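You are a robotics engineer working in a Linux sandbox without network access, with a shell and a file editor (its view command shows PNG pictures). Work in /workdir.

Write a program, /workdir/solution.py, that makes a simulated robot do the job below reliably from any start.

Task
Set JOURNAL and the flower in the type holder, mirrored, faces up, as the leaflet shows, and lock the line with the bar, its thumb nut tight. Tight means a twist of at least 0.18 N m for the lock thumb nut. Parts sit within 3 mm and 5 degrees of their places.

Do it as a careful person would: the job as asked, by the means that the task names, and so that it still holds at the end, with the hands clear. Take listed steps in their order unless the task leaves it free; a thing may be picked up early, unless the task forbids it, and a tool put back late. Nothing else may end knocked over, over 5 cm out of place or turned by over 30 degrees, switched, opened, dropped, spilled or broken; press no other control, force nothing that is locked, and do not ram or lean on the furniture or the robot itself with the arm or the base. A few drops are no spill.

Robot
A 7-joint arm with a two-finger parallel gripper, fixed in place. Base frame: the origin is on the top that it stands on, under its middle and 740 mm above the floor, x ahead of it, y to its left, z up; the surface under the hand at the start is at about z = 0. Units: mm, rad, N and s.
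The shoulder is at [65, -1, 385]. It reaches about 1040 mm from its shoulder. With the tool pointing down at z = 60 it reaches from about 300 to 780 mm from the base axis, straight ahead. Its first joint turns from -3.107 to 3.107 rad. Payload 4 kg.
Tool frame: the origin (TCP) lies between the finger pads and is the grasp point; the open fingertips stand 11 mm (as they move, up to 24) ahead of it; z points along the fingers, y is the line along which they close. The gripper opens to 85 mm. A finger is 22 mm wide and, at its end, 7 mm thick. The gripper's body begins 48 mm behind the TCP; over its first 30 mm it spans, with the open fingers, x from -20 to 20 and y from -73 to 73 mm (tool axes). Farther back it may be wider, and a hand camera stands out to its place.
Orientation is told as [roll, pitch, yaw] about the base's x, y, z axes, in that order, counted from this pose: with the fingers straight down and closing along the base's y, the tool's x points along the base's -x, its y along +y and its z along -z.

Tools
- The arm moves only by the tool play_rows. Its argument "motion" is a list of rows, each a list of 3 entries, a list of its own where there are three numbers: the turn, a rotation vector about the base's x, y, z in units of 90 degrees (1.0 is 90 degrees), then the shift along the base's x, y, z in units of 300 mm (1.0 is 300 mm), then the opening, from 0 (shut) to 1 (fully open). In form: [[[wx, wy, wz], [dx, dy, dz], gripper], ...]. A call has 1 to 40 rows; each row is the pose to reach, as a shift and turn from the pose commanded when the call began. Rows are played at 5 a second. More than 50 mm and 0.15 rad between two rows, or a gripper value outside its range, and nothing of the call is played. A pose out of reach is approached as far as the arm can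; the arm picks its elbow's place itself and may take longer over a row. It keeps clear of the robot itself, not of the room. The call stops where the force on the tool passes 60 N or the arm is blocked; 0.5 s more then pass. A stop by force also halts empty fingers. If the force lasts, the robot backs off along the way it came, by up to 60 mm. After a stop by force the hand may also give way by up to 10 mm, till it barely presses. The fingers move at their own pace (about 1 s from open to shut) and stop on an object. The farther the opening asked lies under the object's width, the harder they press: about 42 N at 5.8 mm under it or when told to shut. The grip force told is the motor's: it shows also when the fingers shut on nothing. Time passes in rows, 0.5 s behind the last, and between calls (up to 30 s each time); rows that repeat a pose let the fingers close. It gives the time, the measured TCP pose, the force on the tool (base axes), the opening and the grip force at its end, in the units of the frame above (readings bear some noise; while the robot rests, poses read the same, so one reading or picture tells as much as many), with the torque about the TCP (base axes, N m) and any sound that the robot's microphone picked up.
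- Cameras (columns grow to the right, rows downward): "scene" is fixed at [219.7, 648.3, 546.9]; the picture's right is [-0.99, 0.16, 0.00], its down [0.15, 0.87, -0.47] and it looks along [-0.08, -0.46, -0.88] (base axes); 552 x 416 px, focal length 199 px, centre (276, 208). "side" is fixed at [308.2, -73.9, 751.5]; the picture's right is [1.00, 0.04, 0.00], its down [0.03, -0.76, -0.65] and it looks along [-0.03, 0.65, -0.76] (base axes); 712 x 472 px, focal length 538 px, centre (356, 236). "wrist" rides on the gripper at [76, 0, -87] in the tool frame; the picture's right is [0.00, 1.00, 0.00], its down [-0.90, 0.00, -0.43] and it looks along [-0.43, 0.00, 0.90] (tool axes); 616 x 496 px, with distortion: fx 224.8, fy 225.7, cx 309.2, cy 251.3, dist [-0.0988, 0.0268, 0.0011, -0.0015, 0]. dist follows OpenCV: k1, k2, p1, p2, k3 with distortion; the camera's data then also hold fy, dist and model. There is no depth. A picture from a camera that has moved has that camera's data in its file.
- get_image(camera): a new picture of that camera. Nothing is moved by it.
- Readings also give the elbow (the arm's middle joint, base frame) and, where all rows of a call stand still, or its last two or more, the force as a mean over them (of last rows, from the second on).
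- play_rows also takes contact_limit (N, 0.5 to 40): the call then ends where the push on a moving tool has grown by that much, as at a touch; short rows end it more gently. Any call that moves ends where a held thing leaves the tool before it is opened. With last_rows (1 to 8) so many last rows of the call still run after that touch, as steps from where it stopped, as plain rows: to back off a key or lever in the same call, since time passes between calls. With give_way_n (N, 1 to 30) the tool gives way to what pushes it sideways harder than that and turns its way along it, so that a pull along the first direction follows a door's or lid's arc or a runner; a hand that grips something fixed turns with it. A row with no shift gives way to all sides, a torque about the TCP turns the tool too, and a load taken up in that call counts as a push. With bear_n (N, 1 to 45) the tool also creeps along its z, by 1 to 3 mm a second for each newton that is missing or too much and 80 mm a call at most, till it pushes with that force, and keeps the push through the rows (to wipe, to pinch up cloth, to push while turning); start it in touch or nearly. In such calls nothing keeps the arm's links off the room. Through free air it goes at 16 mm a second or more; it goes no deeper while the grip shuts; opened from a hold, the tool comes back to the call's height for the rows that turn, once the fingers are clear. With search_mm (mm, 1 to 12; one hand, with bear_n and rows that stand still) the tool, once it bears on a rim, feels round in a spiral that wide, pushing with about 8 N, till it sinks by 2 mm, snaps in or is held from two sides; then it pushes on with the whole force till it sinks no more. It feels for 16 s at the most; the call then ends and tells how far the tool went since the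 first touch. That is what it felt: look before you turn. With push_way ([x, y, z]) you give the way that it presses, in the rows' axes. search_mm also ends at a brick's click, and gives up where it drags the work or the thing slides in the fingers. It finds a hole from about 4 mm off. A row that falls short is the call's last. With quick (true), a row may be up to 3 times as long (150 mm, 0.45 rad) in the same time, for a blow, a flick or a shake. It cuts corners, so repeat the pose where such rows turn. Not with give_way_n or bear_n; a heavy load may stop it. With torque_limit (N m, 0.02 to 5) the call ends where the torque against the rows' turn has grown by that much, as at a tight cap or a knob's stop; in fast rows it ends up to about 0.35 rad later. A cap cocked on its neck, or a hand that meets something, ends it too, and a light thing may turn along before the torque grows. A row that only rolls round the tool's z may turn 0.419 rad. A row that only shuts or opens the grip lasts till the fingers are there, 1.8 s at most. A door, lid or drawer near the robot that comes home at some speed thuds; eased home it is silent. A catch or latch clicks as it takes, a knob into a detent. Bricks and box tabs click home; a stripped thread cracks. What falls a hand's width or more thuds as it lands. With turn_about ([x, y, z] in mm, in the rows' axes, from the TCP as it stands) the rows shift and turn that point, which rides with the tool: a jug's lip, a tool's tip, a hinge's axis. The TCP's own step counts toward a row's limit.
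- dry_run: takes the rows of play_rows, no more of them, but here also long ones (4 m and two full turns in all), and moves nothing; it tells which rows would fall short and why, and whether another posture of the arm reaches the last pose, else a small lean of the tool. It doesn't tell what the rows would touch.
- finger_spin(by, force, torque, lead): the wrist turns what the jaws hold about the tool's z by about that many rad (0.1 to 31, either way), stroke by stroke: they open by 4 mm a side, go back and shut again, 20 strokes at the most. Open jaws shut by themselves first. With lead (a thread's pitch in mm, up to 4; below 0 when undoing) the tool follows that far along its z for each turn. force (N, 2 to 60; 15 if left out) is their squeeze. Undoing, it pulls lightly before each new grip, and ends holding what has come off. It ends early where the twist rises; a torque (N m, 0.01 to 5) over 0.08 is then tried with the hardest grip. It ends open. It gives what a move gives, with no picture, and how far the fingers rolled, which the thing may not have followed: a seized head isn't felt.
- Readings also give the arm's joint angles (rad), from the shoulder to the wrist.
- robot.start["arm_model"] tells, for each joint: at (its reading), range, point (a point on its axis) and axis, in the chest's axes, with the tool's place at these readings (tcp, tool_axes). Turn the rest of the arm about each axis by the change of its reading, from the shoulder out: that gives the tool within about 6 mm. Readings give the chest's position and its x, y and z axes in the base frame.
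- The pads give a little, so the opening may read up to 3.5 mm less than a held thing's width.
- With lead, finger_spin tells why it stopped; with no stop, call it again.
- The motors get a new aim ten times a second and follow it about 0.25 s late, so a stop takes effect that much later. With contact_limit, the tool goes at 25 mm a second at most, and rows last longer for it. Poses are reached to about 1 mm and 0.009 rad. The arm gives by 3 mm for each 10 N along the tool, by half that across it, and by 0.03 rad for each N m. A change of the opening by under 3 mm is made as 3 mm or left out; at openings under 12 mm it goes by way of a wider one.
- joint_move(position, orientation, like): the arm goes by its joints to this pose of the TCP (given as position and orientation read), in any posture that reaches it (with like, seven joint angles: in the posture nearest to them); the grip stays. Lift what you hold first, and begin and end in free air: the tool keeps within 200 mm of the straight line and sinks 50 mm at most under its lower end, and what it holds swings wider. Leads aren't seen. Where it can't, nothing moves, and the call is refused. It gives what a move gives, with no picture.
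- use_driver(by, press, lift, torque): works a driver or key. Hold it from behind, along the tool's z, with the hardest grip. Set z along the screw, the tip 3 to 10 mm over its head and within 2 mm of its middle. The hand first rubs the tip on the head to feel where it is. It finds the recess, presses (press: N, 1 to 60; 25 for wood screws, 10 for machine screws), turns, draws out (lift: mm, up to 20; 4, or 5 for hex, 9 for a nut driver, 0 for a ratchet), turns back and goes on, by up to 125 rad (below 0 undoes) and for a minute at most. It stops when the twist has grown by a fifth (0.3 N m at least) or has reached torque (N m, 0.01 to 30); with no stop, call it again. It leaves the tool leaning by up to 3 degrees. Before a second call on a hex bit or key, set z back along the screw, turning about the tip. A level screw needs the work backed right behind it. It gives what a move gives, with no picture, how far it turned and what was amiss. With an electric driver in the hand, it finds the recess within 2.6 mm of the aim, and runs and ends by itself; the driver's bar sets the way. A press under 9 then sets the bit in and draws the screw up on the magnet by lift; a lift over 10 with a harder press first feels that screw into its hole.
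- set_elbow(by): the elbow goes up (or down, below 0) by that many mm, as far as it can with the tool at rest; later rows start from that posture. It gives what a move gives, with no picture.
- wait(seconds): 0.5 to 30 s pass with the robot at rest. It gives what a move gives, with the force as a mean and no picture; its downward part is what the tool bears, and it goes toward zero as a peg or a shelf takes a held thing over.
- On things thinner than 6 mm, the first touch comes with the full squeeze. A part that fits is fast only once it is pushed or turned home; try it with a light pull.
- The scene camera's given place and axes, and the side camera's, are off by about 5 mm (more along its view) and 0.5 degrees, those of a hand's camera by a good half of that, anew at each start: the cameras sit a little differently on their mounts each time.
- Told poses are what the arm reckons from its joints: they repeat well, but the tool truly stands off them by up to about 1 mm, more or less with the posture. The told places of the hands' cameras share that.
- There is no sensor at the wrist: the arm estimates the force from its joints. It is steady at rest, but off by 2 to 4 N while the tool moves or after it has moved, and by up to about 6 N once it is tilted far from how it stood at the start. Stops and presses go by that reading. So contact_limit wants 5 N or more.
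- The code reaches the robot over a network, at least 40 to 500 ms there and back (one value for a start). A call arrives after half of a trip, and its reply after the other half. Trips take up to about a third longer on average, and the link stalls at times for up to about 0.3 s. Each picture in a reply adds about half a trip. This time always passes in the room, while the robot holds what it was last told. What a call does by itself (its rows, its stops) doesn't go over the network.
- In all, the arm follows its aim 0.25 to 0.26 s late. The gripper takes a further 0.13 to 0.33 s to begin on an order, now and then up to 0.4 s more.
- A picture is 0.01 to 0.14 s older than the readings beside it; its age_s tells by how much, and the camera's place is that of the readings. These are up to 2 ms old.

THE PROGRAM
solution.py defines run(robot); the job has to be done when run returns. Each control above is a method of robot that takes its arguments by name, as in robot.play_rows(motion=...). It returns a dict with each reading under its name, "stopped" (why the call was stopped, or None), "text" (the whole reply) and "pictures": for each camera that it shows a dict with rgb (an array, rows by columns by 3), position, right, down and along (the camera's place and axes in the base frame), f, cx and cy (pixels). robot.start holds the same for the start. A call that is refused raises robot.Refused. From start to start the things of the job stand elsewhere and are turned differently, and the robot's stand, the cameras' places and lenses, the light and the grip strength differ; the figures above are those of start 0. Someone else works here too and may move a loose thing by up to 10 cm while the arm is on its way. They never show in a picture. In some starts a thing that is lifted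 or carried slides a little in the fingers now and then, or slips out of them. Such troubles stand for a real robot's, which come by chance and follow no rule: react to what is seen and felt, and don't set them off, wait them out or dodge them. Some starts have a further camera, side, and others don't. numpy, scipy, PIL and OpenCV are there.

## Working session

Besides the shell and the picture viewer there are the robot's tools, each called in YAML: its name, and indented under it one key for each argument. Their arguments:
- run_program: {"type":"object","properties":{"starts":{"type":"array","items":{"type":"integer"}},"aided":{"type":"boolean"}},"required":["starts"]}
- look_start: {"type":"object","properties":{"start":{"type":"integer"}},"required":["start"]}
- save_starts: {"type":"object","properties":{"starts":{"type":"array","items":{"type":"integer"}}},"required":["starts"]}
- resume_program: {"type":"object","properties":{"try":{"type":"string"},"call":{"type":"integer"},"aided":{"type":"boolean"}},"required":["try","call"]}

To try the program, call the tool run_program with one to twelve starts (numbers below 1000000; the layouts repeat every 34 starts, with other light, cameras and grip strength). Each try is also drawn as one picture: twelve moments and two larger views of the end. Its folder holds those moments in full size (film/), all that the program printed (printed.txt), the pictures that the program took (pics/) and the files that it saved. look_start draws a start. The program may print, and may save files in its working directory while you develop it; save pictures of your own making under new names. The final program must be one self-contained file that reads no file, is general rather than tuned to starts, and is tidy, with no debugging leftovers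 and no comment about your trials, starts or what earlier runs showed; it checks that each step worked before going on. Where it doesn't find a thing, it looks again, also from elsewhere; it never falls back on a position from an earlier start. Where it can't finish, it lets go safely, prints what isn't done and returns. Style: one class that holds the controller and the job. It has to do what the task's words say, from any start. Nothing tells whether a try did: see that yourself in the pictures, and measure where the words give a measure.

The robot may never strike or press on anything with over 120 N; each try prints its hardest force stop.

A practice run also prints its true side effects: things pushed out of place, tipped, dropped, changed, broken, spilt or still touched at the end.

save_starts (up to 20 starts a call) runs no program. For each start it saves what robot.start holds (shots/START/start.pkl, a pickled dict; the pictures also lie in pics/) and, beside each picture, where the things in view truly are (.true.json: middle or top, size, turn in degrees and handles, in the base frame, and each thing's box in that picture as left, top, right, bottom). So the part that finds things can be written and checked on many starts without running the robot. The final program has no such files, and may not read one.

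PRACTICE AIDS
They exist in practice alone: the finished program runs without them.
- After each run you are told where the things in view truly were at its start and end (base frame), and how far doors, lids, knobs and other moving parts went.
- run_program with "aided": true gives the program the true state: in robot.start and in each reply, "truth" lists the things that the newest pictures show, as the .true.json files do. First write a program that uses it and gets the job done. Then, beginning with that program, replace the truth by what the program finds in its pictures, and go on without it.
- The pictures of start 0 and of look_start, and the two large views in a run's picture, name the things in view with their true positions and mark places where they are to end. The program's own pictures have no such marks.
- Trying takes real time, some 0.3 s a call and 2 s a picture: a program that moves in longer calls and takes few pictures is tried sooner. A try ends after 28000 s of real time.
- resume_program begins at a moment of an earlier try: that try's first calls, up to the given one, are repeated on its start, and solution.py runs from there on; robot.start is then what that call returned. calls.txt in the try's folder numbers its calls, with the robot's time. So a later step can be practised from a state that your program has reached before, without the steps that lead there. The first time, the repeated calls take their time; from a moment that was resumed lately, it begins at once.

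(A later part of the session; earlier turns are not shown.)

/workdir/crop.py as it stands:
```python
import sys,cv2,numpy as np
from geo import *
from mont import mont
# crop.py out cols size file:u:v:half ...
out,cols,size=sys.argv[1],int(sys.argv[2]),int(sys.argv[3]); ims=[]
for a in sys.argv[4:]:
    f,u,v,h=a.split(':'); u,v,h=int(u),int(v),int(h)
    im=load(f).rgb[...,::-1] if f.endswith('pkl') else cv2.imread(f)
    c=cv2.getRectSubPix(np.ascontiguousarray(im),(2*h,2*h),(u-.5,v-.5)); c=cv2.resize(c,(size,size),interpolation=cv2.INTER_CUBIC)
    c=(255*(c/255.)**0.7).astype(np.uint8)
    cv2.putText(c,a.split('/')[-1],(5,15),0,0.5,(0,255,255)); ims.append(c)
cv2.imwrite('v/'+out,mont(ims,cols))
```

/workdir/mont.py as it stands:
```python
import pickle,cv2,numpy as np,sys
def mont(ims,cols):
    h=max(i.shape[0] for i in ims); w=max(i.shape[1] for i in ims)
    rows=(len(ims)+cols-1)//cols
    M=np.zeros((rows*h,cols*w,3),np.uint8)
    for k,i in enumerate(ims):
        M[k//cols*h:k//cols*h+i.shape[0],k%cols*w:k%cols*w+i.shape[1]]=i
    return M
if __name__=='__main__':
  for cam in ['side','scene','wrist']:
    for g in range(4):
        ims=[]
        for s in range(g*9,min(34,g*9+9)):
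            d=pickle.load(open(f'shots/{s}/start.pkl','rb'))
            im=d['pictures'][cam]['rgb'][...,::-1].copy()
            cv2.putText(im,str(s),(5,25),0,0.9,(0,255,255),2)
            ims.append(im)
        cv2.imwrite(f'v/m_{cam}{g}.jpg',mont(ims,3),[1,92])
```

```bash
cd /workdir; R=runs/006_start1; sed 's/; the commanded pose.*//' $R/printed.txt | cut -c1-170 | head -18; python3 crop.py a.jpg 4 440 $R/{bar_hover,bar_up,bar_over,bar_in,bar_set,nut_hover,nut_up,nut_over,nut_on,nut_spin0,nut_spin3,end}.pkl:309:265:80
```

```text
220.8 go [300. 191. 150.] err [ 0.3  0.8 -0.7] [ 2 -6 -1] [-0.3, -1.5, -0.7] 38.0 0.1  
223.5 go [263. 191. 128.] err [ 0.4  0.4 -0.6] [ 4 -3  1] [0.6, -1.1, -0.9] 38.0 0.0  
224.9 go [263. 191.  63.] err [ 0.5  0.3 -0.5] [ 4 -2  1] [0.3, -1.1, -0.2] 38.0 0.0  
227.1 go [263. 191.  28.] err [ 0.2  0.3 -0.5] [ 4 -2  1] [0.2, -1.5, 0.3] 38.0 0.1  
229.2 go [263. 191.  28.] err [ 0.3  0.5 -0.3] [ 4 -3  1] [0.1, -1.4, 0.5] 16.8 29.6  ['mean force: [0.08, -1.43, 0.36]']
231.2 go [263. 191. 108.] err [ 0.5 -0.1 -0.1] [ 4 -3  1] [0.3, -0.6, -2.0] 16.8 29.8  
235.9 go [383.4 206.4 108. ] err [ 0.6  0.6 -0.8] [-4 -4  5] [0.0, -0.8, 0.1] 16.8 30.1  
237.2 go [383.4 206.4  94. ] err [ 0.1  0.3 -0.2] [-4 -4  5] [-0.3, -1.2, 0.1] 16.8 29.5  
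240.6 go [383.4 206.4  68.5] err [ 0.7 -0.  -0.8] [-6 -4  5] [1.2, -2.2, -0.6] 16.8 29.7  
242.7 go [383.4 206.4  68.5] err [ 0.2  0.3 -0.9] [-6 -4  5] [0.6, -1.3, -1.1] 29.6 0.1  ['mean force: [1.47, -1.71, -0.83]']
244.1 go [383.4 206.4 113.5] err [0.1 0.3 0.1] [-4 -4  5] [0.0, -0.5, -0.8] 29.6 0.0  
246.5 go [292. 285. 127.] err [-0.3  0.2 -0.2] [-6 -4  5] [-0.1, -1.3, -1.1] 42.4 0.0  
247.9 go [292. 285.  62.] err [ 0.6  0.6 -0.3] [-6 -4  5] [-0.1, -0.8, -0.8] 42.4 0.0  
250.1 go [292. 285.  27.] err [-0.1  0.2 -0.4] [-5 -3  4] [0.0, -1.4, -0.5] 42.4 0.1  
252.4 go [292. 285.  27.] err [-0.1  0.2 -0.3] [-5 -3  6] [-0.4, -1.9, -0.5] 24.4 29.4  ['mean force: [-0.35, -1.41, -0.43]']
254.4 go [292. 285. 107.] err [-0.1  0.4 -0.5] [-5 -3  4] [0.7, -1.8, -1.3] 24.4 30.0  
256.5 go [373.4 206.4 107. ] err [ 0.4  0.4 -0.8] [-5 -3  6] [0.2, -1.3, -1.9] 24.4 29.7  
257.8 go [373.4 206.4  91. ] err [ 0.4  0.1 -0.5] [-5 -3  4] [-0.9, -1.0, -1.4] 24.4 30.0  
```

View /workdir/v/a.jpg

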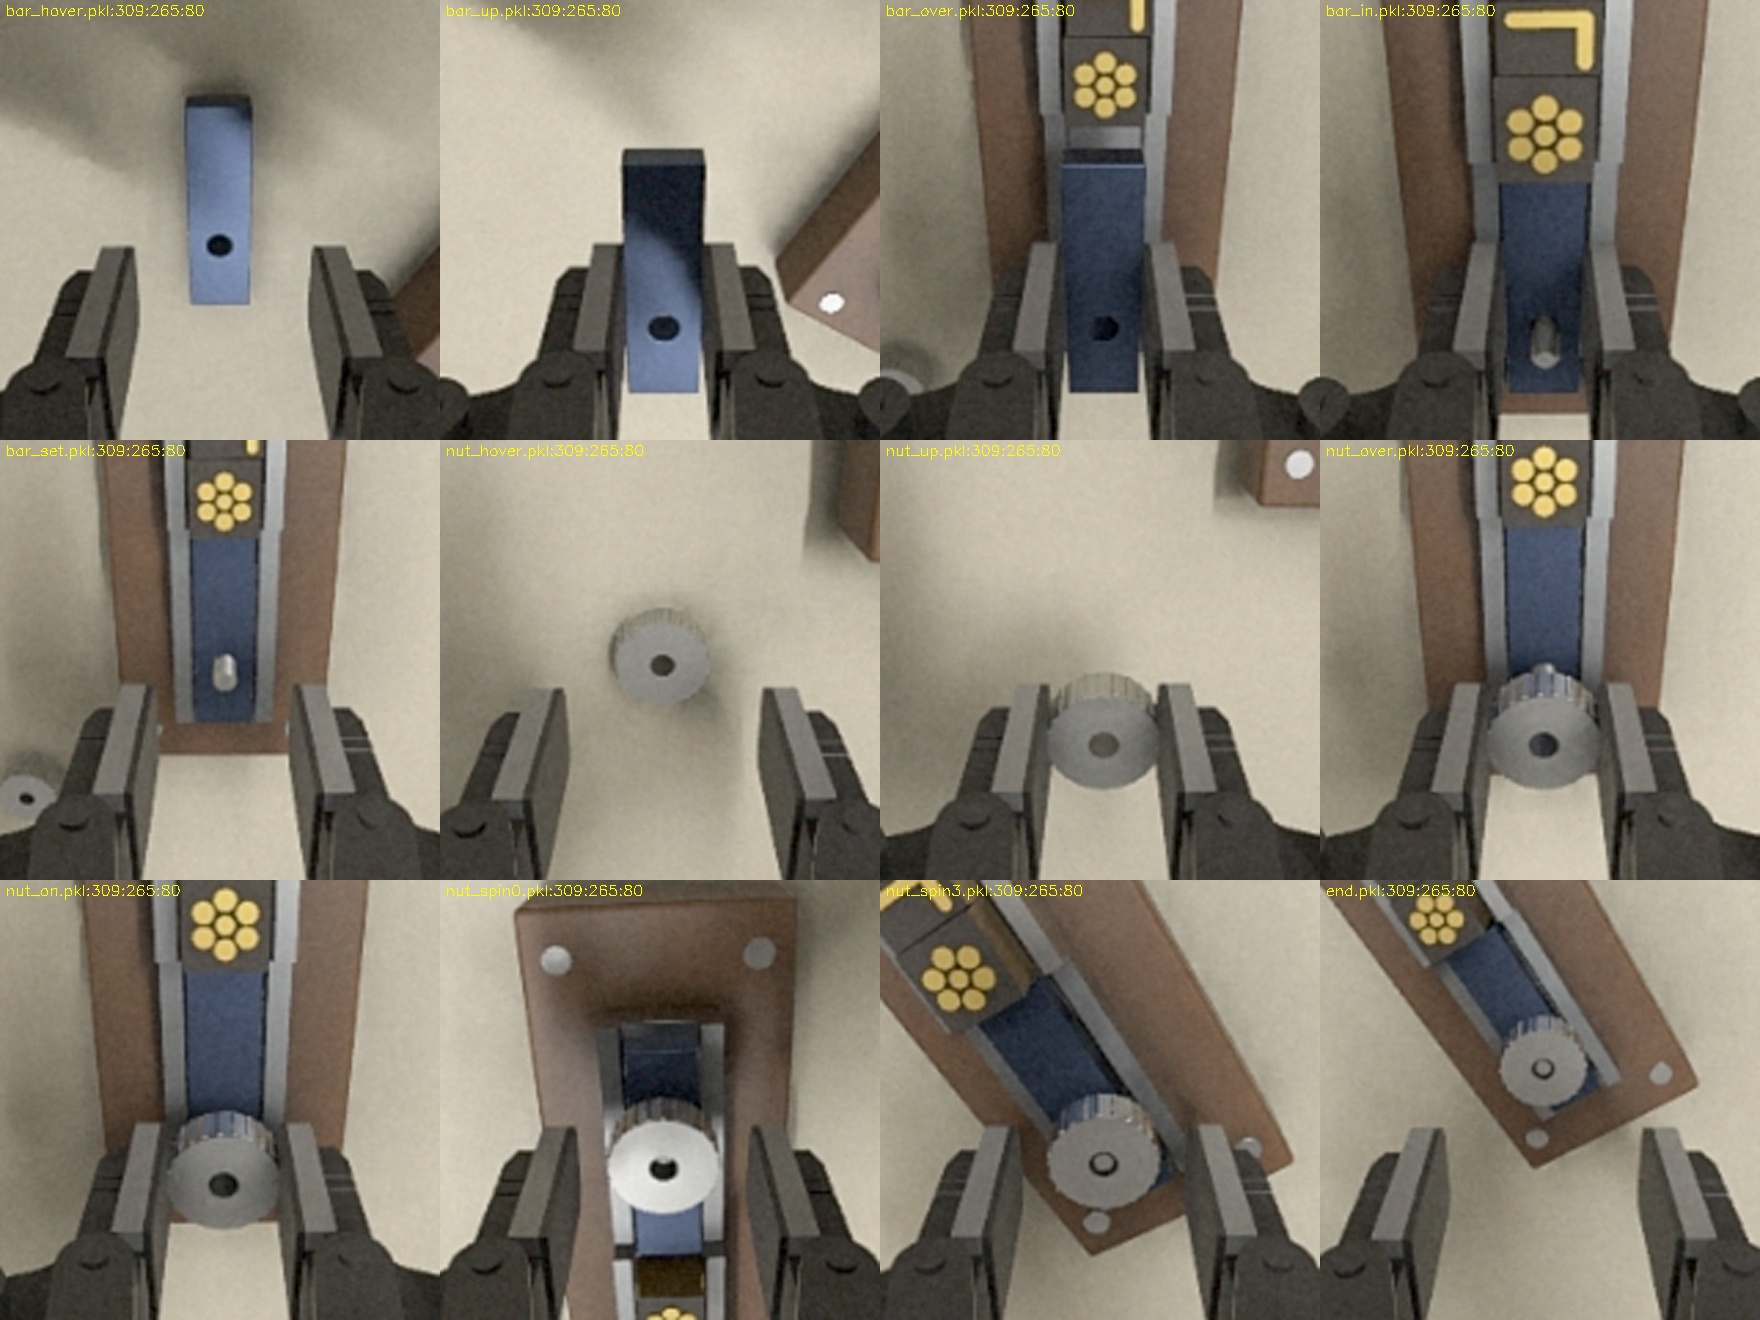

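```bash
cd /workdir && ls && cat geo.py && cat lib0.py
```

```text
crop.py
fitmodel.py
geo.py
lib0.py
mont.py
pics
runs
shots
show.py
solution.py
start0
t1.py
t2.py
t3.py
v
import numpy as np, cv2, pickle, json
from scipy.spatial.transform import Rotation as Rot
def Rz(a): c,s=np.cos(a),np.sin(a); return np.array([[c,-s,0],[s,c,0],[0,0,1.]])
class Cam:
    def __init__(s,p):
        s.rgb=p['rgb']; s.c=np.array(p['position'],float)
        M=np.array([p['right'],p['down'],p['along']],float).T
        U,_,V=np.linalg.svd(M); s.R=U@V
        s.fx=p['f']; s.fy=p.get('fy',p['f']); s.cx=p['cx']; s.cy=p['cy']; s.d=np.array(p.get('dist',[0]*5),float)
    def proj(s,P):
        Q=(np.asarray(P,float)-s.c)@s.R
        x=Q[...,0]/Q[...,2]; y=Q[...,1]/Q[...,2]; r=x*x+y*y; k1,k2,p1,p2,k3=s.d
        f=1+r*(k1+r*(k2+r*k3))
        return np.stack([s.fx*(x*f+2*p1*x*y+p2*(r+2*x*x))+s.cx, s.fy*(y*f+p1*(r+2*y*y)+2*p2*x*y)+s.cy],-1)
    def ray(s,uv):
        uv=np.asarray(uv,float); xd=(uv[...,0]-s.cx)/s.fx; yd=(uv[...,1]-s.cy)/s.fy; x,y=xd.copy(),yd.copy(); k1,k2,p1,p2,k3=s.d
        for _ in range(25):
            r=x*x+y*y; f=1+r*(k1+r*(k2+r*k3))
            x,y=(xd-2*p1*x*y-p2*(r+2*x*x))/f,(yd-p1*(r+2*y*y)-2*p2*x*y)/f
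        return np.stack([x,y,np.ones_like(x)],-1)@s.R.T
    def at(s,uv,z):
        r=s.ray(uv); return s.c+r*((z-s.c[2])/r[...,2])[...,None]
    def rect(s,o,ex,ey,xr,yr,res,im=None):
        X,Y=np.meshgrid(np.arange(xr[0],xr[1],res),np.arange(yr[1],yr[0],-res))
        uv=s.proj(np.asarray(o,float)+X[...,None]*ex+Y[...,None]*ey).astype(np.float32)
        return cv2.remap(s.rgb if im is None else im,uv[...,0],uv[...,1],cv2.INTER_CUBIC)
def load(f,c='wrist'):
    d=pickle.load(open(f,'rb')); k=Cam(d['pictures'][c]); k.data=d; return k
def truth(s):
    T={}
    for c in ['scene','wrist','side']:
        try:
            for t in json.load(open(f'shots/{s}/pics/000_{c}.true.json'))['things']: T[t['name']]=t
        except FileNotFoundError: pass
    return T
import numpy as np, pickle, time
from scipy.spatial.transform import Rotation as Rot
R0=np.diag([-1.,1.,-1.])
def Rof(o): return Rot.from_euler('xyz',o).as_matrix()@R0
def ori(yaw,pitch=0.): return Rot.from_euler('z',yaw).as_matrix()@Rot.from_euler('y',pitch).as_matrix()@R0
def Rz(a): return Rot.from_euler('z',a).as_matrix()
class Arm:
    def __init__(s,robot):
        s.r=robot; s.last=robot.start; s.g=s.last['opening']/85 if s.last['opening']<84 else 1.; s.sync(); s.n=0; s.log=[]
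    def sync(s):
        s.p=np.array(s.last['position'],float); s.R=Rof(s.last['orientation'])
    def extra(s):
        return [l for l in s.last['text'].split('\n') if l.split(':')[0] not in ('time_s','position','orientation','wrist_force','torque','opening','gripper_force','joint angles','elbow','chest position','chest axes',"joints allow a turn about the tool's z of")]
    def go(s,p,R=None,g=None,step=40,astep=0.14,hold=1,**kw):
        p=np.array(p,float); R=s.R if R is None else R
        if g is not None: s.g=g
        w=Rot.from_matrix(R@s.R.T).as_rotvec(); d=p-s.p
        n=int(max(1,np.ceil(np.linalg.norm(d)/step),np.ceil(np.linalg.norm(w)/astep)))
        rows=[[list(w*k/n/(np.pi/2)),list(d*k/n/300),s.g] for k in list(range(1,n+1))+[n]*hold]
        s.last=s.r.play_rows(motion=rows,**kw)
        m=np.array(s.last['position']); Rm=Rof(s.last['orientation'])
        s.p,s.R=p,R
        if s.last['stopped'] or 'out of reach' in s.last['text'] or 'bear_n' in kw or 'give_way_n' in kw: s.sync()
        print(s.last['time_s'],'go',np.round(p,1),'err',np.round(m-p,1),np.round(Rot.from_matrix(Rm@R.T).as_rotvec()*1000).astype(int),s.last['wrist_force'],s.last['opening'],s.last['gripper_force'],s.last['stopped'] or '',s.extra() or '')
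        return s.last
    def call(s,name,**kw):
        s.last=getattr(s.r,name)(**kw); s.sync(); print(name,kw,s.last['time_s'],s.last['position'],s.last['orientation'],s.last['wrist_force'],s.last['torque'],s.last['opening'],s.last['stopped'],s.extra(),[k for k in s.last if k not in s.r.start])
    def snap(s,name,cam='wrist'):
        r=s.r.get_image(camera=cam)
        r=dict(r); r['arm']={k:v for k,v in s.last.items() if k!='pictures'}
        pickle.dump(r,open(name+'.pkl','wb'))
        return r
```

```bash
cd /workdir && cat fitmodel.py && cat solution.py | tail -80 && cat show.py crop.py mont.py t2.py && ls runs runs/* | head -150
```

```text
from geo import *
from mont import mont
from scipy.optimize import least_squares
from scipy.ndimage import map_coordinates
import copy,sys
files=[f'runs/004_start1/h{i}.pkl' for i in range(15)]+[f'runs/004_start1/b{i}.pkl' for i in range(3)]+[f'runs/003_start1/{n}.pkl' for n in 'hold1 hold2 hold3 hold4 hold5 hold6 hold7'.split()]
cams=[load(f) for f in files]
P0=dict(X=444.4,Y=206.35,yaw=-1,zb=23.3,L=119.5,W=34.5,sx=107,sy=25,sr=3.75,sz=1.2,lx0=26,lx1=100.3,ly0=-31.2,ly1=-19,
 x0=-94.2,xs=-30.3,xi=93,xe=102.5,yo=15,yt=10.3,zf=35.2,zl=38.5,zh=45.4,stx=-71,stz=60,str=2,yi=8.9,xit=94,
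 tx=0.2,ty=-2.2,tz=-.6,rx=-4,ry=-3,rz=2.3,xfi=93,styy=0,ze=47)
names=list(P0)
def seg(a,b,n,tag): 
    a=np.array(a,float);b=np.array(b,float);t=(np.arange(n)+.5)/n*0.9+0.05
    return a+t[:,None]*(b-a),np.tile((b-a)/np.linalg.norm(b-a),(n,1)),[tag]*n
def circ(c,r,n,tag):
    t=np.arange(n)/n*2*np.pi
    return np.array(c,float)+r*np.c_[np.cos(t),np.sin(t),0*t],np.c_[-np.sin(t),np.cos(t),0*t],[tag]*n
def model(p):
    g=lambda *k:[p[i] for i in k]; E=[]
    L,W,zb=g('L','W','zb')
    for s in(1,-1):
        E+=[seg((-L,s*W,zb-.5),(L,s*W,zb-.5),20,f'base y{s}'),seg((s*L,-W,zb-.5),(s*L,W,zb-.5),10,f'base x{s}')]
        for t in(1,-1): E.append(circ((s*p['sx'],t*p['sy'],zb+p['sz']),p['sr'],12,'screw'))
        E+=[seg((p['x0'],s*p['yo'],p['zl']),(p['xs'],s*p['yo'],p['zl']),10,'lowout'),seg((p['xs'],s*p['yo'],p['zh']),(p['xi'],s*p['yo'],p['zh']),16,'highout'),
            seg((p['x0'],s*p['yt'],p['zl']),(p['xs'],s*p['yt'],p['zl']),10,'lowin'),seg((p['xs'],s*p['yt'],p['zh']),(p['xi'],s*p['yt'],p['zh']),16,'highin'),
            seg((p['x0'],s*p['yi'],p['zf']),(p['xi'],s*p['yi'],p['zf']),16,'floor'),
            seg((p['x0'],s*p['yt'],p['zl']),(p['x0'],s*p['yo'],p['zl']),3,'lowend'),seg((p['xs'],s*p['yt'],p['zh']),(p['xs'],s*p['yo'],p['zh']),3,'step')]
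    E+=[seg((p['xe'],-14,p['ze']),(p['xe'],14,p['ze']),8,'end'),seg((p['xit'],-9,p['ze']),(p['xit'],9,p['ze']),8,'endin'),seg((95,15,p['ze']),(102,15,p['ze']),3,'e'),seg((95,-15,p['ze']),(102,-15,p['ze']),3,'e'),seg((p['xfi'],-8,p['zf']),(p['xfi'],8,p['zf']),8,'endfloor'),seg((p['x0'],-8,p['zf']),(p['x0'],8,p['zf']),8,'floorend')]
    a,b,c,d=g('lx0','lx1','ly0','ly1'); z=zb+0.1
    E+=[seg((a,c,z),(b,c,z),10,'label'),seg((a,d,z),(b,d,z),10,'label'),seg((a,c,z),(a,d,z),5,'label'),seg((b,c,z),(b,d,z),5,'label')]
    E.append(circ((p['stx'],p['styy'],p['stz']),p['str'],10,'stud'))
    P=np.vstack([e[0] for e in E]);T=np.vstack([e[1] for e in E]);tags=sum([e[2] for e in E],[])
    boxes=[((p['x0'],s*p['yi'],zb),(p['xs'],s*p['yo'],p['zl']-1)) for s in (1,-1)]+[((p['xs'],s*p['yi'],zb),(p['xe'],s*p['yo'],p['zh']-1)) for s in (1,-1)]+[((p['xfi'],-15,zb),(p['xe'],15,p['zh']-1)),((p['x0'],-15,zb),(p['xe'],15,p['zf']))]
    boxes+=[((p['x0'],s*p['yt'],zb),(p['xs'],s*p['yo'],p['zl'])) for s in (1,-1)]+[((p['xs'],s*p['yt'],zb),(p['xe'],s*p['yo'],p['zh'])) for s in (1,-1)]
    return P,T,np.array(tags),boxes
def corrected(k,p,d):
    c=copy.copy(k); c.c=k.c+k.R@np.array([p['tx'],p['ty'],p['tz']])+d[:3]; c.R=k.R@Rot.from_rotvec((np.array([p['rx'],p['ry'],p['rz']])+d[3:])/1000).as_matrix(); return c
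def world(p,P): return P@Rz(p['yaw']/1000).T+[p['X'],p['Y'],0]
def visible(P,c,boxes,tags):
    v=np.ones(len(P),bool); d=c-P
    for a,b in boxes:
        m=np.where((tags=='label')|(tags=='screw')|np.char.startswith(tags,'base'),-1.0,0.1)[:,None]
        lo=np.minimum(a,b)+m; hi=np.maximum(a,b)-m
        t1=(lo-P)/d;t2=(hi-P)/d; tn=np.minimum(t1,t2).max(1); tf=np.maximum(t1,t2).min(1)
        v&=~((tn<tf)&(tf>0))
    for s in (1,-1):
        v&=~((tags==f'base y{s}')&(c[1]*s>30)); v&=~((tags==f'base x{s}')&(c[0]*s>115))
    return v
def measure(k,p,d,rng):
    P,T,tags,boxes=model(p); c=corrected(k,p,d)
    uv=c.proj(world(p,P)); t=c.proj(world(p,P+0.1*T))-uv; t/=np.linalg.norm(t,axis=1)[:,None]; n=np.c_[-t[:,1],t[:,0]]
    Q=(world(p,P)-c.c)@c.R
    ok=visible(P,(c.c-[p['X'],p['Y'],0])@Rz(p['yaw']/1000),boxes,tags)&(uv[:,0]>6)&(uv[:,0]<610)&(uv[:,1]>6)&((uv[:,1]<280)|((uv[:,1]<380)&(abs(uv[:,0]-309)<60)))&(Q[:,2]>0.45*np.linalg.norm(Q,axis=1))
    s=np.arange(-rng,rng+.01,.25); im=cv2.GaussianBlur(k.rgb.astype(np.float32),(0,0),0.5)
    X=uv[:,None]+s[None,:,None]*n[:,None]
    def smp(X): return np.stack([sum(map_coordinates(im[...,ch],[X[...,1]+a*t[:,None,1],X[...,0]+a*t[:,None,0]],order=3) for a in (0,)) for ch in range(3)],-1)
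    G=np.linalg.norm(smp(X+.5*n[:,None])-smp(X-.5*n[:,None]),axis=-1)
    pk=(G[:,1:-1]>=G[:,:-2])&(G[:,1:-1]>G[:,2:]); sc=np.where(pk,G[:,1:-1]*np.exp(-(s[1:-1]/rng)**2),0); j=sc.argmax(1)+1; i=np.arange(len(P))
    a,b,cc=G[i,j-1],G[i,j],G[i,j+1]; off=s[j]+.25*.5*(a-cc)/np.minimum(a-2*b+cc,-1e-6)
    ok&=(sc.max(1)>0)&(b>14)
    return np.where(ok)[0],(uv+off[:,None]*n)[ok],n[ok]
p=dict(P0); D=np.zeros((len(cams),6))
for it,rng in enumerate([3,2,2,1.5,1.5,1.2]):
    M=[measure(k,p,d,rng) for k,d in zip(cams,D)]
    free=it>=1
    def res(x):
        q=dict(zip(names,x)); P,T,tags,_=model(q); Pw=world(q,P); r=[]; DD=x[len(names):].reshape(-1,6)
        for k,d,(i,uv,n) in zip(cams,DD,M): r.append(((corrected(k,q,d).proj(Pw[i])-uv)*n).sum(1)/0.25)
        r=np.concatenate(r); r=np.sign(r)*np.sqrt(2*np.log1p(r*r/2))
        return np.r_[r,(DD/[.4,.4,.4,1,1,1]).ravel()*(1 if free else 10),(x[:len(names)]-list(P0.values()))/5]
    x=np.r_[list(p.values()),D.ravel()]
    for _ in range(4):
        r=res(x); J=np.array([(res(x+1e-3*e)-r)/1e-3 for e in np.eye(len(x))]).T; x=x-np.linalg.solve(J.T@J,J.T@r)
    p=dict(zip(names,x)); D=x[len(names):].reshape(-1,6)
    print(rng,np.std(r))
print({k:round(float(v),2) for k,v in p.items()}); print(np.round(D,1))
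ims=[]
for j in [8,12,16,20]:
    k=cams[j]; P,T,tags,_=model(p); uv=corrected(k,p,D[j]).proj(world(p,P)); i=M[j][0]
    im=cv2.resize(k.rgb[...,::-1],None,fx=3,fy=3,interpolation=cv2.INTER_CUBIC)
    for u in uv[i]: cv2.circle(im,tuple(np.round((u*3+1)*16).astype(int)),20,(0,255,0),-1,16,4)
    c=np.clip((uv[i].mean(0)*3).astype(int),[500,330],[1348,1100]); ims.append(im[c[1]-330:c[1]+330,c[0]-500:c[0]+500])
cv2.imwrite('v/a.jpg',mont(ims,2))
import numpy as np, pickle, time
from scipy.spatial.transform import Rotation as Rot
R0=np.diag([-1.,1.,-1.])
def Rof(o): return Rot.from_euler('xyz',o).as_matrix()@R0
def ori(yaw,pitch=0.): return Rot.from_euler('z',yaw).as_matrix()@Rot.from_euler('y',pitch).as_matrix()@R0
def Rz(a): return Rot.from_euler('z',a).as_matrix()
class Arm:
    def __init__(s,robot):
        s.r=robot; s.last=robot.start; s.g=s.last['opening']/85 if s.last['opening']<84 else 1.; s.sync(); s.n=0; s.log=[]
    def sync(s):
        s.p=np.array(s.last['position'],float); s.R=Rof(s.last['orientation'])
    def extra(s):
        return [l for l in s.last['text'].split('\n') if l.split(':')[0] not in ('time_s','position','orientation','wrist_force','torque','opening','gripper_force','joint angles','elbow','chest position','chest axes',"joints allow a turn about the tool's z of")]
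    def go(s,p,R=None,g=None,step=40,astep=0.14,hold=1,**kw):
        p=np.array(p,float); R=s.R if R is None else R
        if g is not None: s.g=g
        w=Rot.from_matrix(R@s.R.T).as_rotvec(); d=p-s.p
        n=int(max(1,np.ceil(np.linalg.norm(d)/step),np.ceil(np.linalg.norm(w)/astep)))
        rows=[[list(w*k/n/(np.pi/2)),list(d*k/n/300),s.g] for k in list(range(1,n+1))+[n]*hold]
        s.last=s.r.play_rows(motion=rows,**kw)
        m=np.array(s.last['position']); Rm=Rof(s.last['orientation'])
        s.p,s.R=p,R
        if s.last['stopped'] or 'out of reach' in s.last['text'] or 'bear_n' in kw or 'give_way_n' in kw: s.sync()
        print(s.last['time_s'],'go',np.round(p,1),'err',np.round(m-p,1),np.round(Rot.from_matrix(Rm@R.T).as_rotvec()*1000).astype(int),s.last['wrist_force'],s.last['opening'],s.last['gripper_force'],s.last['stopped'] or '',s.extra() or '')
        return s.last
    def call(s,name,**kw):
        s.last=getattr(s.r,name)(**kw); s.sync(); print(name,kw,s.last['time_s'],s.last['position'],s.last['orientation'],s.last['wrist_force'],s.last['torque'],s.last['opening'],s.last['stopped'],s.extra(),[k for k in s.last if k not in s.r.start])
    def snap(s,name,cam='wrist'):
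        r=s.r.get_image(camera=cam)
        r=dict(r); r['arm']={k:v for k,v in s.last.items() if k!='pictures'}
        pickle.dump(r,open(name+'.pkl','wb'))
        return r
def run(robot):
    a=Arm(robot); pi=np.pi
    H=lambda x,y,z: np.array([444.36+x,206.44+y,z])
    a.go([300,191,150],ori(np.radians(-120)),g=0.45)
    R=ori(np.radians(-58)); p=np.array([263,191,24+4.])
    a.go(p+[0,0,100],R); a.go(p+[0,0,35]); a.snap('bar_hover'); a.go(p,step=15); a.snap('bar_down'); a.go(p,g=0,hold=0); a.snap('bar_grip'); a.go(p+[0,0,80]); a.snap('bar_up')
    R=ori(pi); q=H(-61,0,40+4+24)
    a.go(q+[0,0,40],R); a.go(q+[0,0,26]); a.snap('bar_over'); a.go(q+[0,0,0.5],step=3,contact_limit=8); a.snap('bar_in')
    a.go(a.p,g=0.35,hold=0); a.go(a.p+[0,0,45]); a.snap('bar_set')
    p=np.array([292,285,24+3.])
    a.go(p+[0,0,100],R,g=0.5); a.go(p+[0,0,35]); a.snap('nut_hover'); a.go(p,step=15); a.snap('nut_down'); a.go(p,g=0,hold=0); a.snap('nut_grip'); a.go(p+[0,0,80]); a.snap('nut_up')
    q=H(-71,0,60+3+24)
    a.go(q+[0,0,20]); a.go(q+[0,0,4]); a.snap('nut_over'); a.go(q+[0,0,-8],step=1,contact_limit=6); a.snap('nut_on')
    for i in range(4):
        a.call('finger_spin',by=12.6,force=15,torque=0.3,lead=1.0); a.snap(f'nut_spin{i}')
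        print([t for t in a.last['truth']['things'] if 'nut' in t['name']] if isinstance(a.last['truth'],dict) else [t for t in a.last['truth'] if 'nut' in t['name']])
    a.go(a.p+[0,0,45],g=0.5); a.snap('end')
import pickle,cv2,numpy as np,sys
from mont import mont
# show.py out scale cols files...
out,sc,cols=sys.argv[1],float(sys.argv[2]),int(sys.argv[3])
ims=[]
for f in sys.argv[4:]:
    if f.endswith('.pkl'):
        d=pickle.load(open(f,'rb')); p=list(d['pictures'].values())[0]; im=p['rgb'][...,::-1]
    else: im=cv2.imread(f)
    im=cv2.resize(im[:360] if im.shape[0]==496 else im,None,fx=sc,fy=sc,interpolation=cv2.INTER_CUBIC)
    cv2.putText(im,f.split('/')[-1],(5,20),0,0.6,(0,255,255),1); ims.append(im)
cv2.imwrite('v/'+out,mont(ims,cols))
import sys,cv2,numpy as np
from geo import *
from mont import mont
# crop.py out cols size file:u:v:half ...
out,cols,size=sys.argv[1],int(sys.argv[2]),int(sys.argv[3]); ims=[]
for a in sys.argv[4:]:
    f,u,v,h=a.split(':'); u,v,h=int(u),int(v),int(h)
    im=load(f).rgb[...,::-1] if f.endswith('pkl') else cv2.imread(f)
    c=cv2.getRectSubPix(np.ascontiguousarray(im),(2*h,2*h),(u-.5,v-.5)); c=cv2.resize(c,(size,size),interpolation=cv2.INTER_CUBIC)
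    c=(255*(c/255.)**0.7).astype(np.uint8)
    cv2.putText(c,a.split('/')[-1],(5,15),0,0.5,(0,255,255)); ims.append(c)
cv2.imwrite('v/'+out,mont(ims,cols))
import pickle,cv2,numpy as np,sys
def mont(ims,cols):
    h=max(i.shape[0] for i in ims); w=max(i.shape[1] for i in ims)
    rows=(len(ims)+cols-1)//cols
    M=np.zeros((rows*h,cols*w,3),np.uint8)
    for k,i in enumerate(ims):
        M[k//cols*h:k//cols*h+i.shape[0],k%cols*w:k%cols*w+i.shape[1]]=i
    return M
if __name__=='__main__':
  for cam in ['side','scene','wrist']:
    for g in range(4):
        ims=[]
        for s in range(g*9,min(34,g*9+9)):
            d=pickle.load(open(f'shots/{s}/start.pkl','rb'))
            im=d['pictures'][cam]['rgb'][...,::-1].copy()
            cv2.putText(im,str(s),(5,25),0,0.9,(0,255,255),2)
            ims.append(im)
        cv2.imwrite(f'v/m_{cam}{g}.jpg',mont(ims,3),[1,92])
from geo import *
from lib0 import Rof,ori
from mont import mont
import re
def cor(k):
    k.c=k.c+k.R@[.18,-.25,-4.95]; k.R=k.R@Rot.from_rotvec([-.0035,-.0033,.0023]).as_matrix(); return k
if __name__=='__main__':
    Rm=Rot.from_euler('ZXY',[90,-25.5,0],degrees=True).as_matrix()
    L=open('runs/005_start1/printed.txt').read().split('\n'); T={}
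    for l in L:
        m=re.match(r'([\d.]+) go \[(.*?)\]',l)
        if m: T[float(m[1])]=np.array(m[2].split(),float)
    for n in 'j_hover j_down j_grip j_up j_over j_in j_set o_hover o_down o_grip o_up o_over o_in o_set u_hover u_down u_up u_over'.split():
        k=load(f'runs/005_start1/{n}.pkl'); d=k.data['arm']; R=k.R@Rm.T; p=k.c-R@[76.1,-.2,-87.1]
        Rc=ori(np.pi-(np.pi/6 if n[2:] in 'hover down grip up'.split() else 0),.3 if n[0]=='j' else 0)
        print(n,'cam-cmd',np.round(p-T[d['time_s']],1),np.round(Rot.from_matrix(R@Rc.T).as_rotvec()*1000,1),'told-cmd',np.round(d['position']-T[d['time_s']],1),np.round(Rot.from_matrix(Rof(d['orientation'])@Rc.T).as_rotvec()*1000,1))
    ex,ey=np.array([1.,0,0]),np.array([0,1.,0]); ims=[]
    for n in ['line','f_set']:
        k=cor(load(f'runs/005_start1/{n}.pkl')); ims.append(k.rect([444.36,206.44,63],ex,ey,(-40,100),(-14,14),1/13)[...,::-1].copy())
    for im in ims:
        for x in range(-40,100,5): cv2.line(im,((x+40)*13,0),((x+40)*13,14),(0,255,255)); cv2.putText(im,str(x),((x+40)*13-12,28),0,0.4,(0,255,255))
    k=cor(load('runs/003_start1/hold7.pkl')); R=Rz(np.radians(-7)); e2=np.array([0,193,265.]); e2/=np.linalg.norm(e2)
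    ims.append(k.rect([459,457,133],R[:,0],R@e2,(68,205),(-150,-100),0.075)[...,::-1])
    cv2.imwrite('v/a.jpg',mont(ims[:2],1)); cv2.imwrite('v/b.jpg',np.vstack([mont(ims[:2],1),ims[2][:,:1820]]))
runs:
003_start1
004_start1
005_start1
006_start1

runs/003_start1:
bar.pkl
calls.txt
film
film.png
hold0.pkl
hold1.pkl
hold2.pkl
hold3.pkl
hold4.pkl
hold5.pkl
hold6.pkl
hold7.pkl
hold8.pkl
leaf0.pkl
leaf1.pkl
leaf2.pkl
leaf3.pkl
leaf4.pkl
leaf5.pkl
leaf6.pkl
nut.pkl
pics
printed.txt
shut.pkl
solution.py
top.pkl

runs/004_start1:
b0.pkl
b1.pkl
b2.pkl
c0.pkl
c1.pkl
c2.pkl
c3.pkl
c4.pkl
c5.pkl
calls.txt
film
film.png
g0.pkl
g100.pkl
g20.pkl
g30.pkl
g40.pkl
g60.pkl
h0.pkl
h1.pkl
h10.pkl
h11.pkl
h12.pkl
h13.pkl
h14.pkl
h2.pkl
h3.pkl
h4.pkl
h5.pkl
h6.pkl
h7.pkl
h8.pkl
h9.pkl
pics
printed.txt
solution.py
top.pkl

runs/005_start1:
a_down.pkl
a_grip.pkl
a_hover.pkl
a_in.pkl
a_over.pkl
a_set.pkl
a_up.pkl
calls.txt
f_down.pkl
f_grip.pkl
f_hover.pkl
f_in.pkl
f_over.pkl
f_set.pkl
f_up.pkl
film
film.png
j_down.pkl
j_grip.pkl
j_hover.pkl
j_in.pkl
j_over.pkl
j_set.pkl
j_up.pkl
l_down.pkl
l_grip.pkl
l_hover.pkl
l_in.pkl
l_over.pkl
l_set.pkl
l_up.pkl
line.pkl
n_down.pkl
n_grip.pkl
n_hover.pkl
n_in.pkl
n_over.pkl
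n_set.pkl
n_up.pkl
o_down.pkl
o_grip.pkl
o_hover.pkl
o_in.pkl
o_over.pkl
o_set.pkl
o_up.pkl
pics
printed.txt
r_down.pkl
r_grip.pkl
r_hover.pkl
r_in.pkl
r_over.pkl
r_set.pkl
r_up.pkl
solution.py
u_down.pkl
u_grip.pkl
u_hover.pkl
u_in.pkl
u_over.pkl
u_set.pkl
u_up.pkl

runs/006_start1:
bar_down.pkl
bar_grip.pkl
bar_hover.pkl
bar_in.pkl
bar_over.pkl
bar_set.pkl
bar_up.pkl
calls.txt
end.pkl
film
film.png
```

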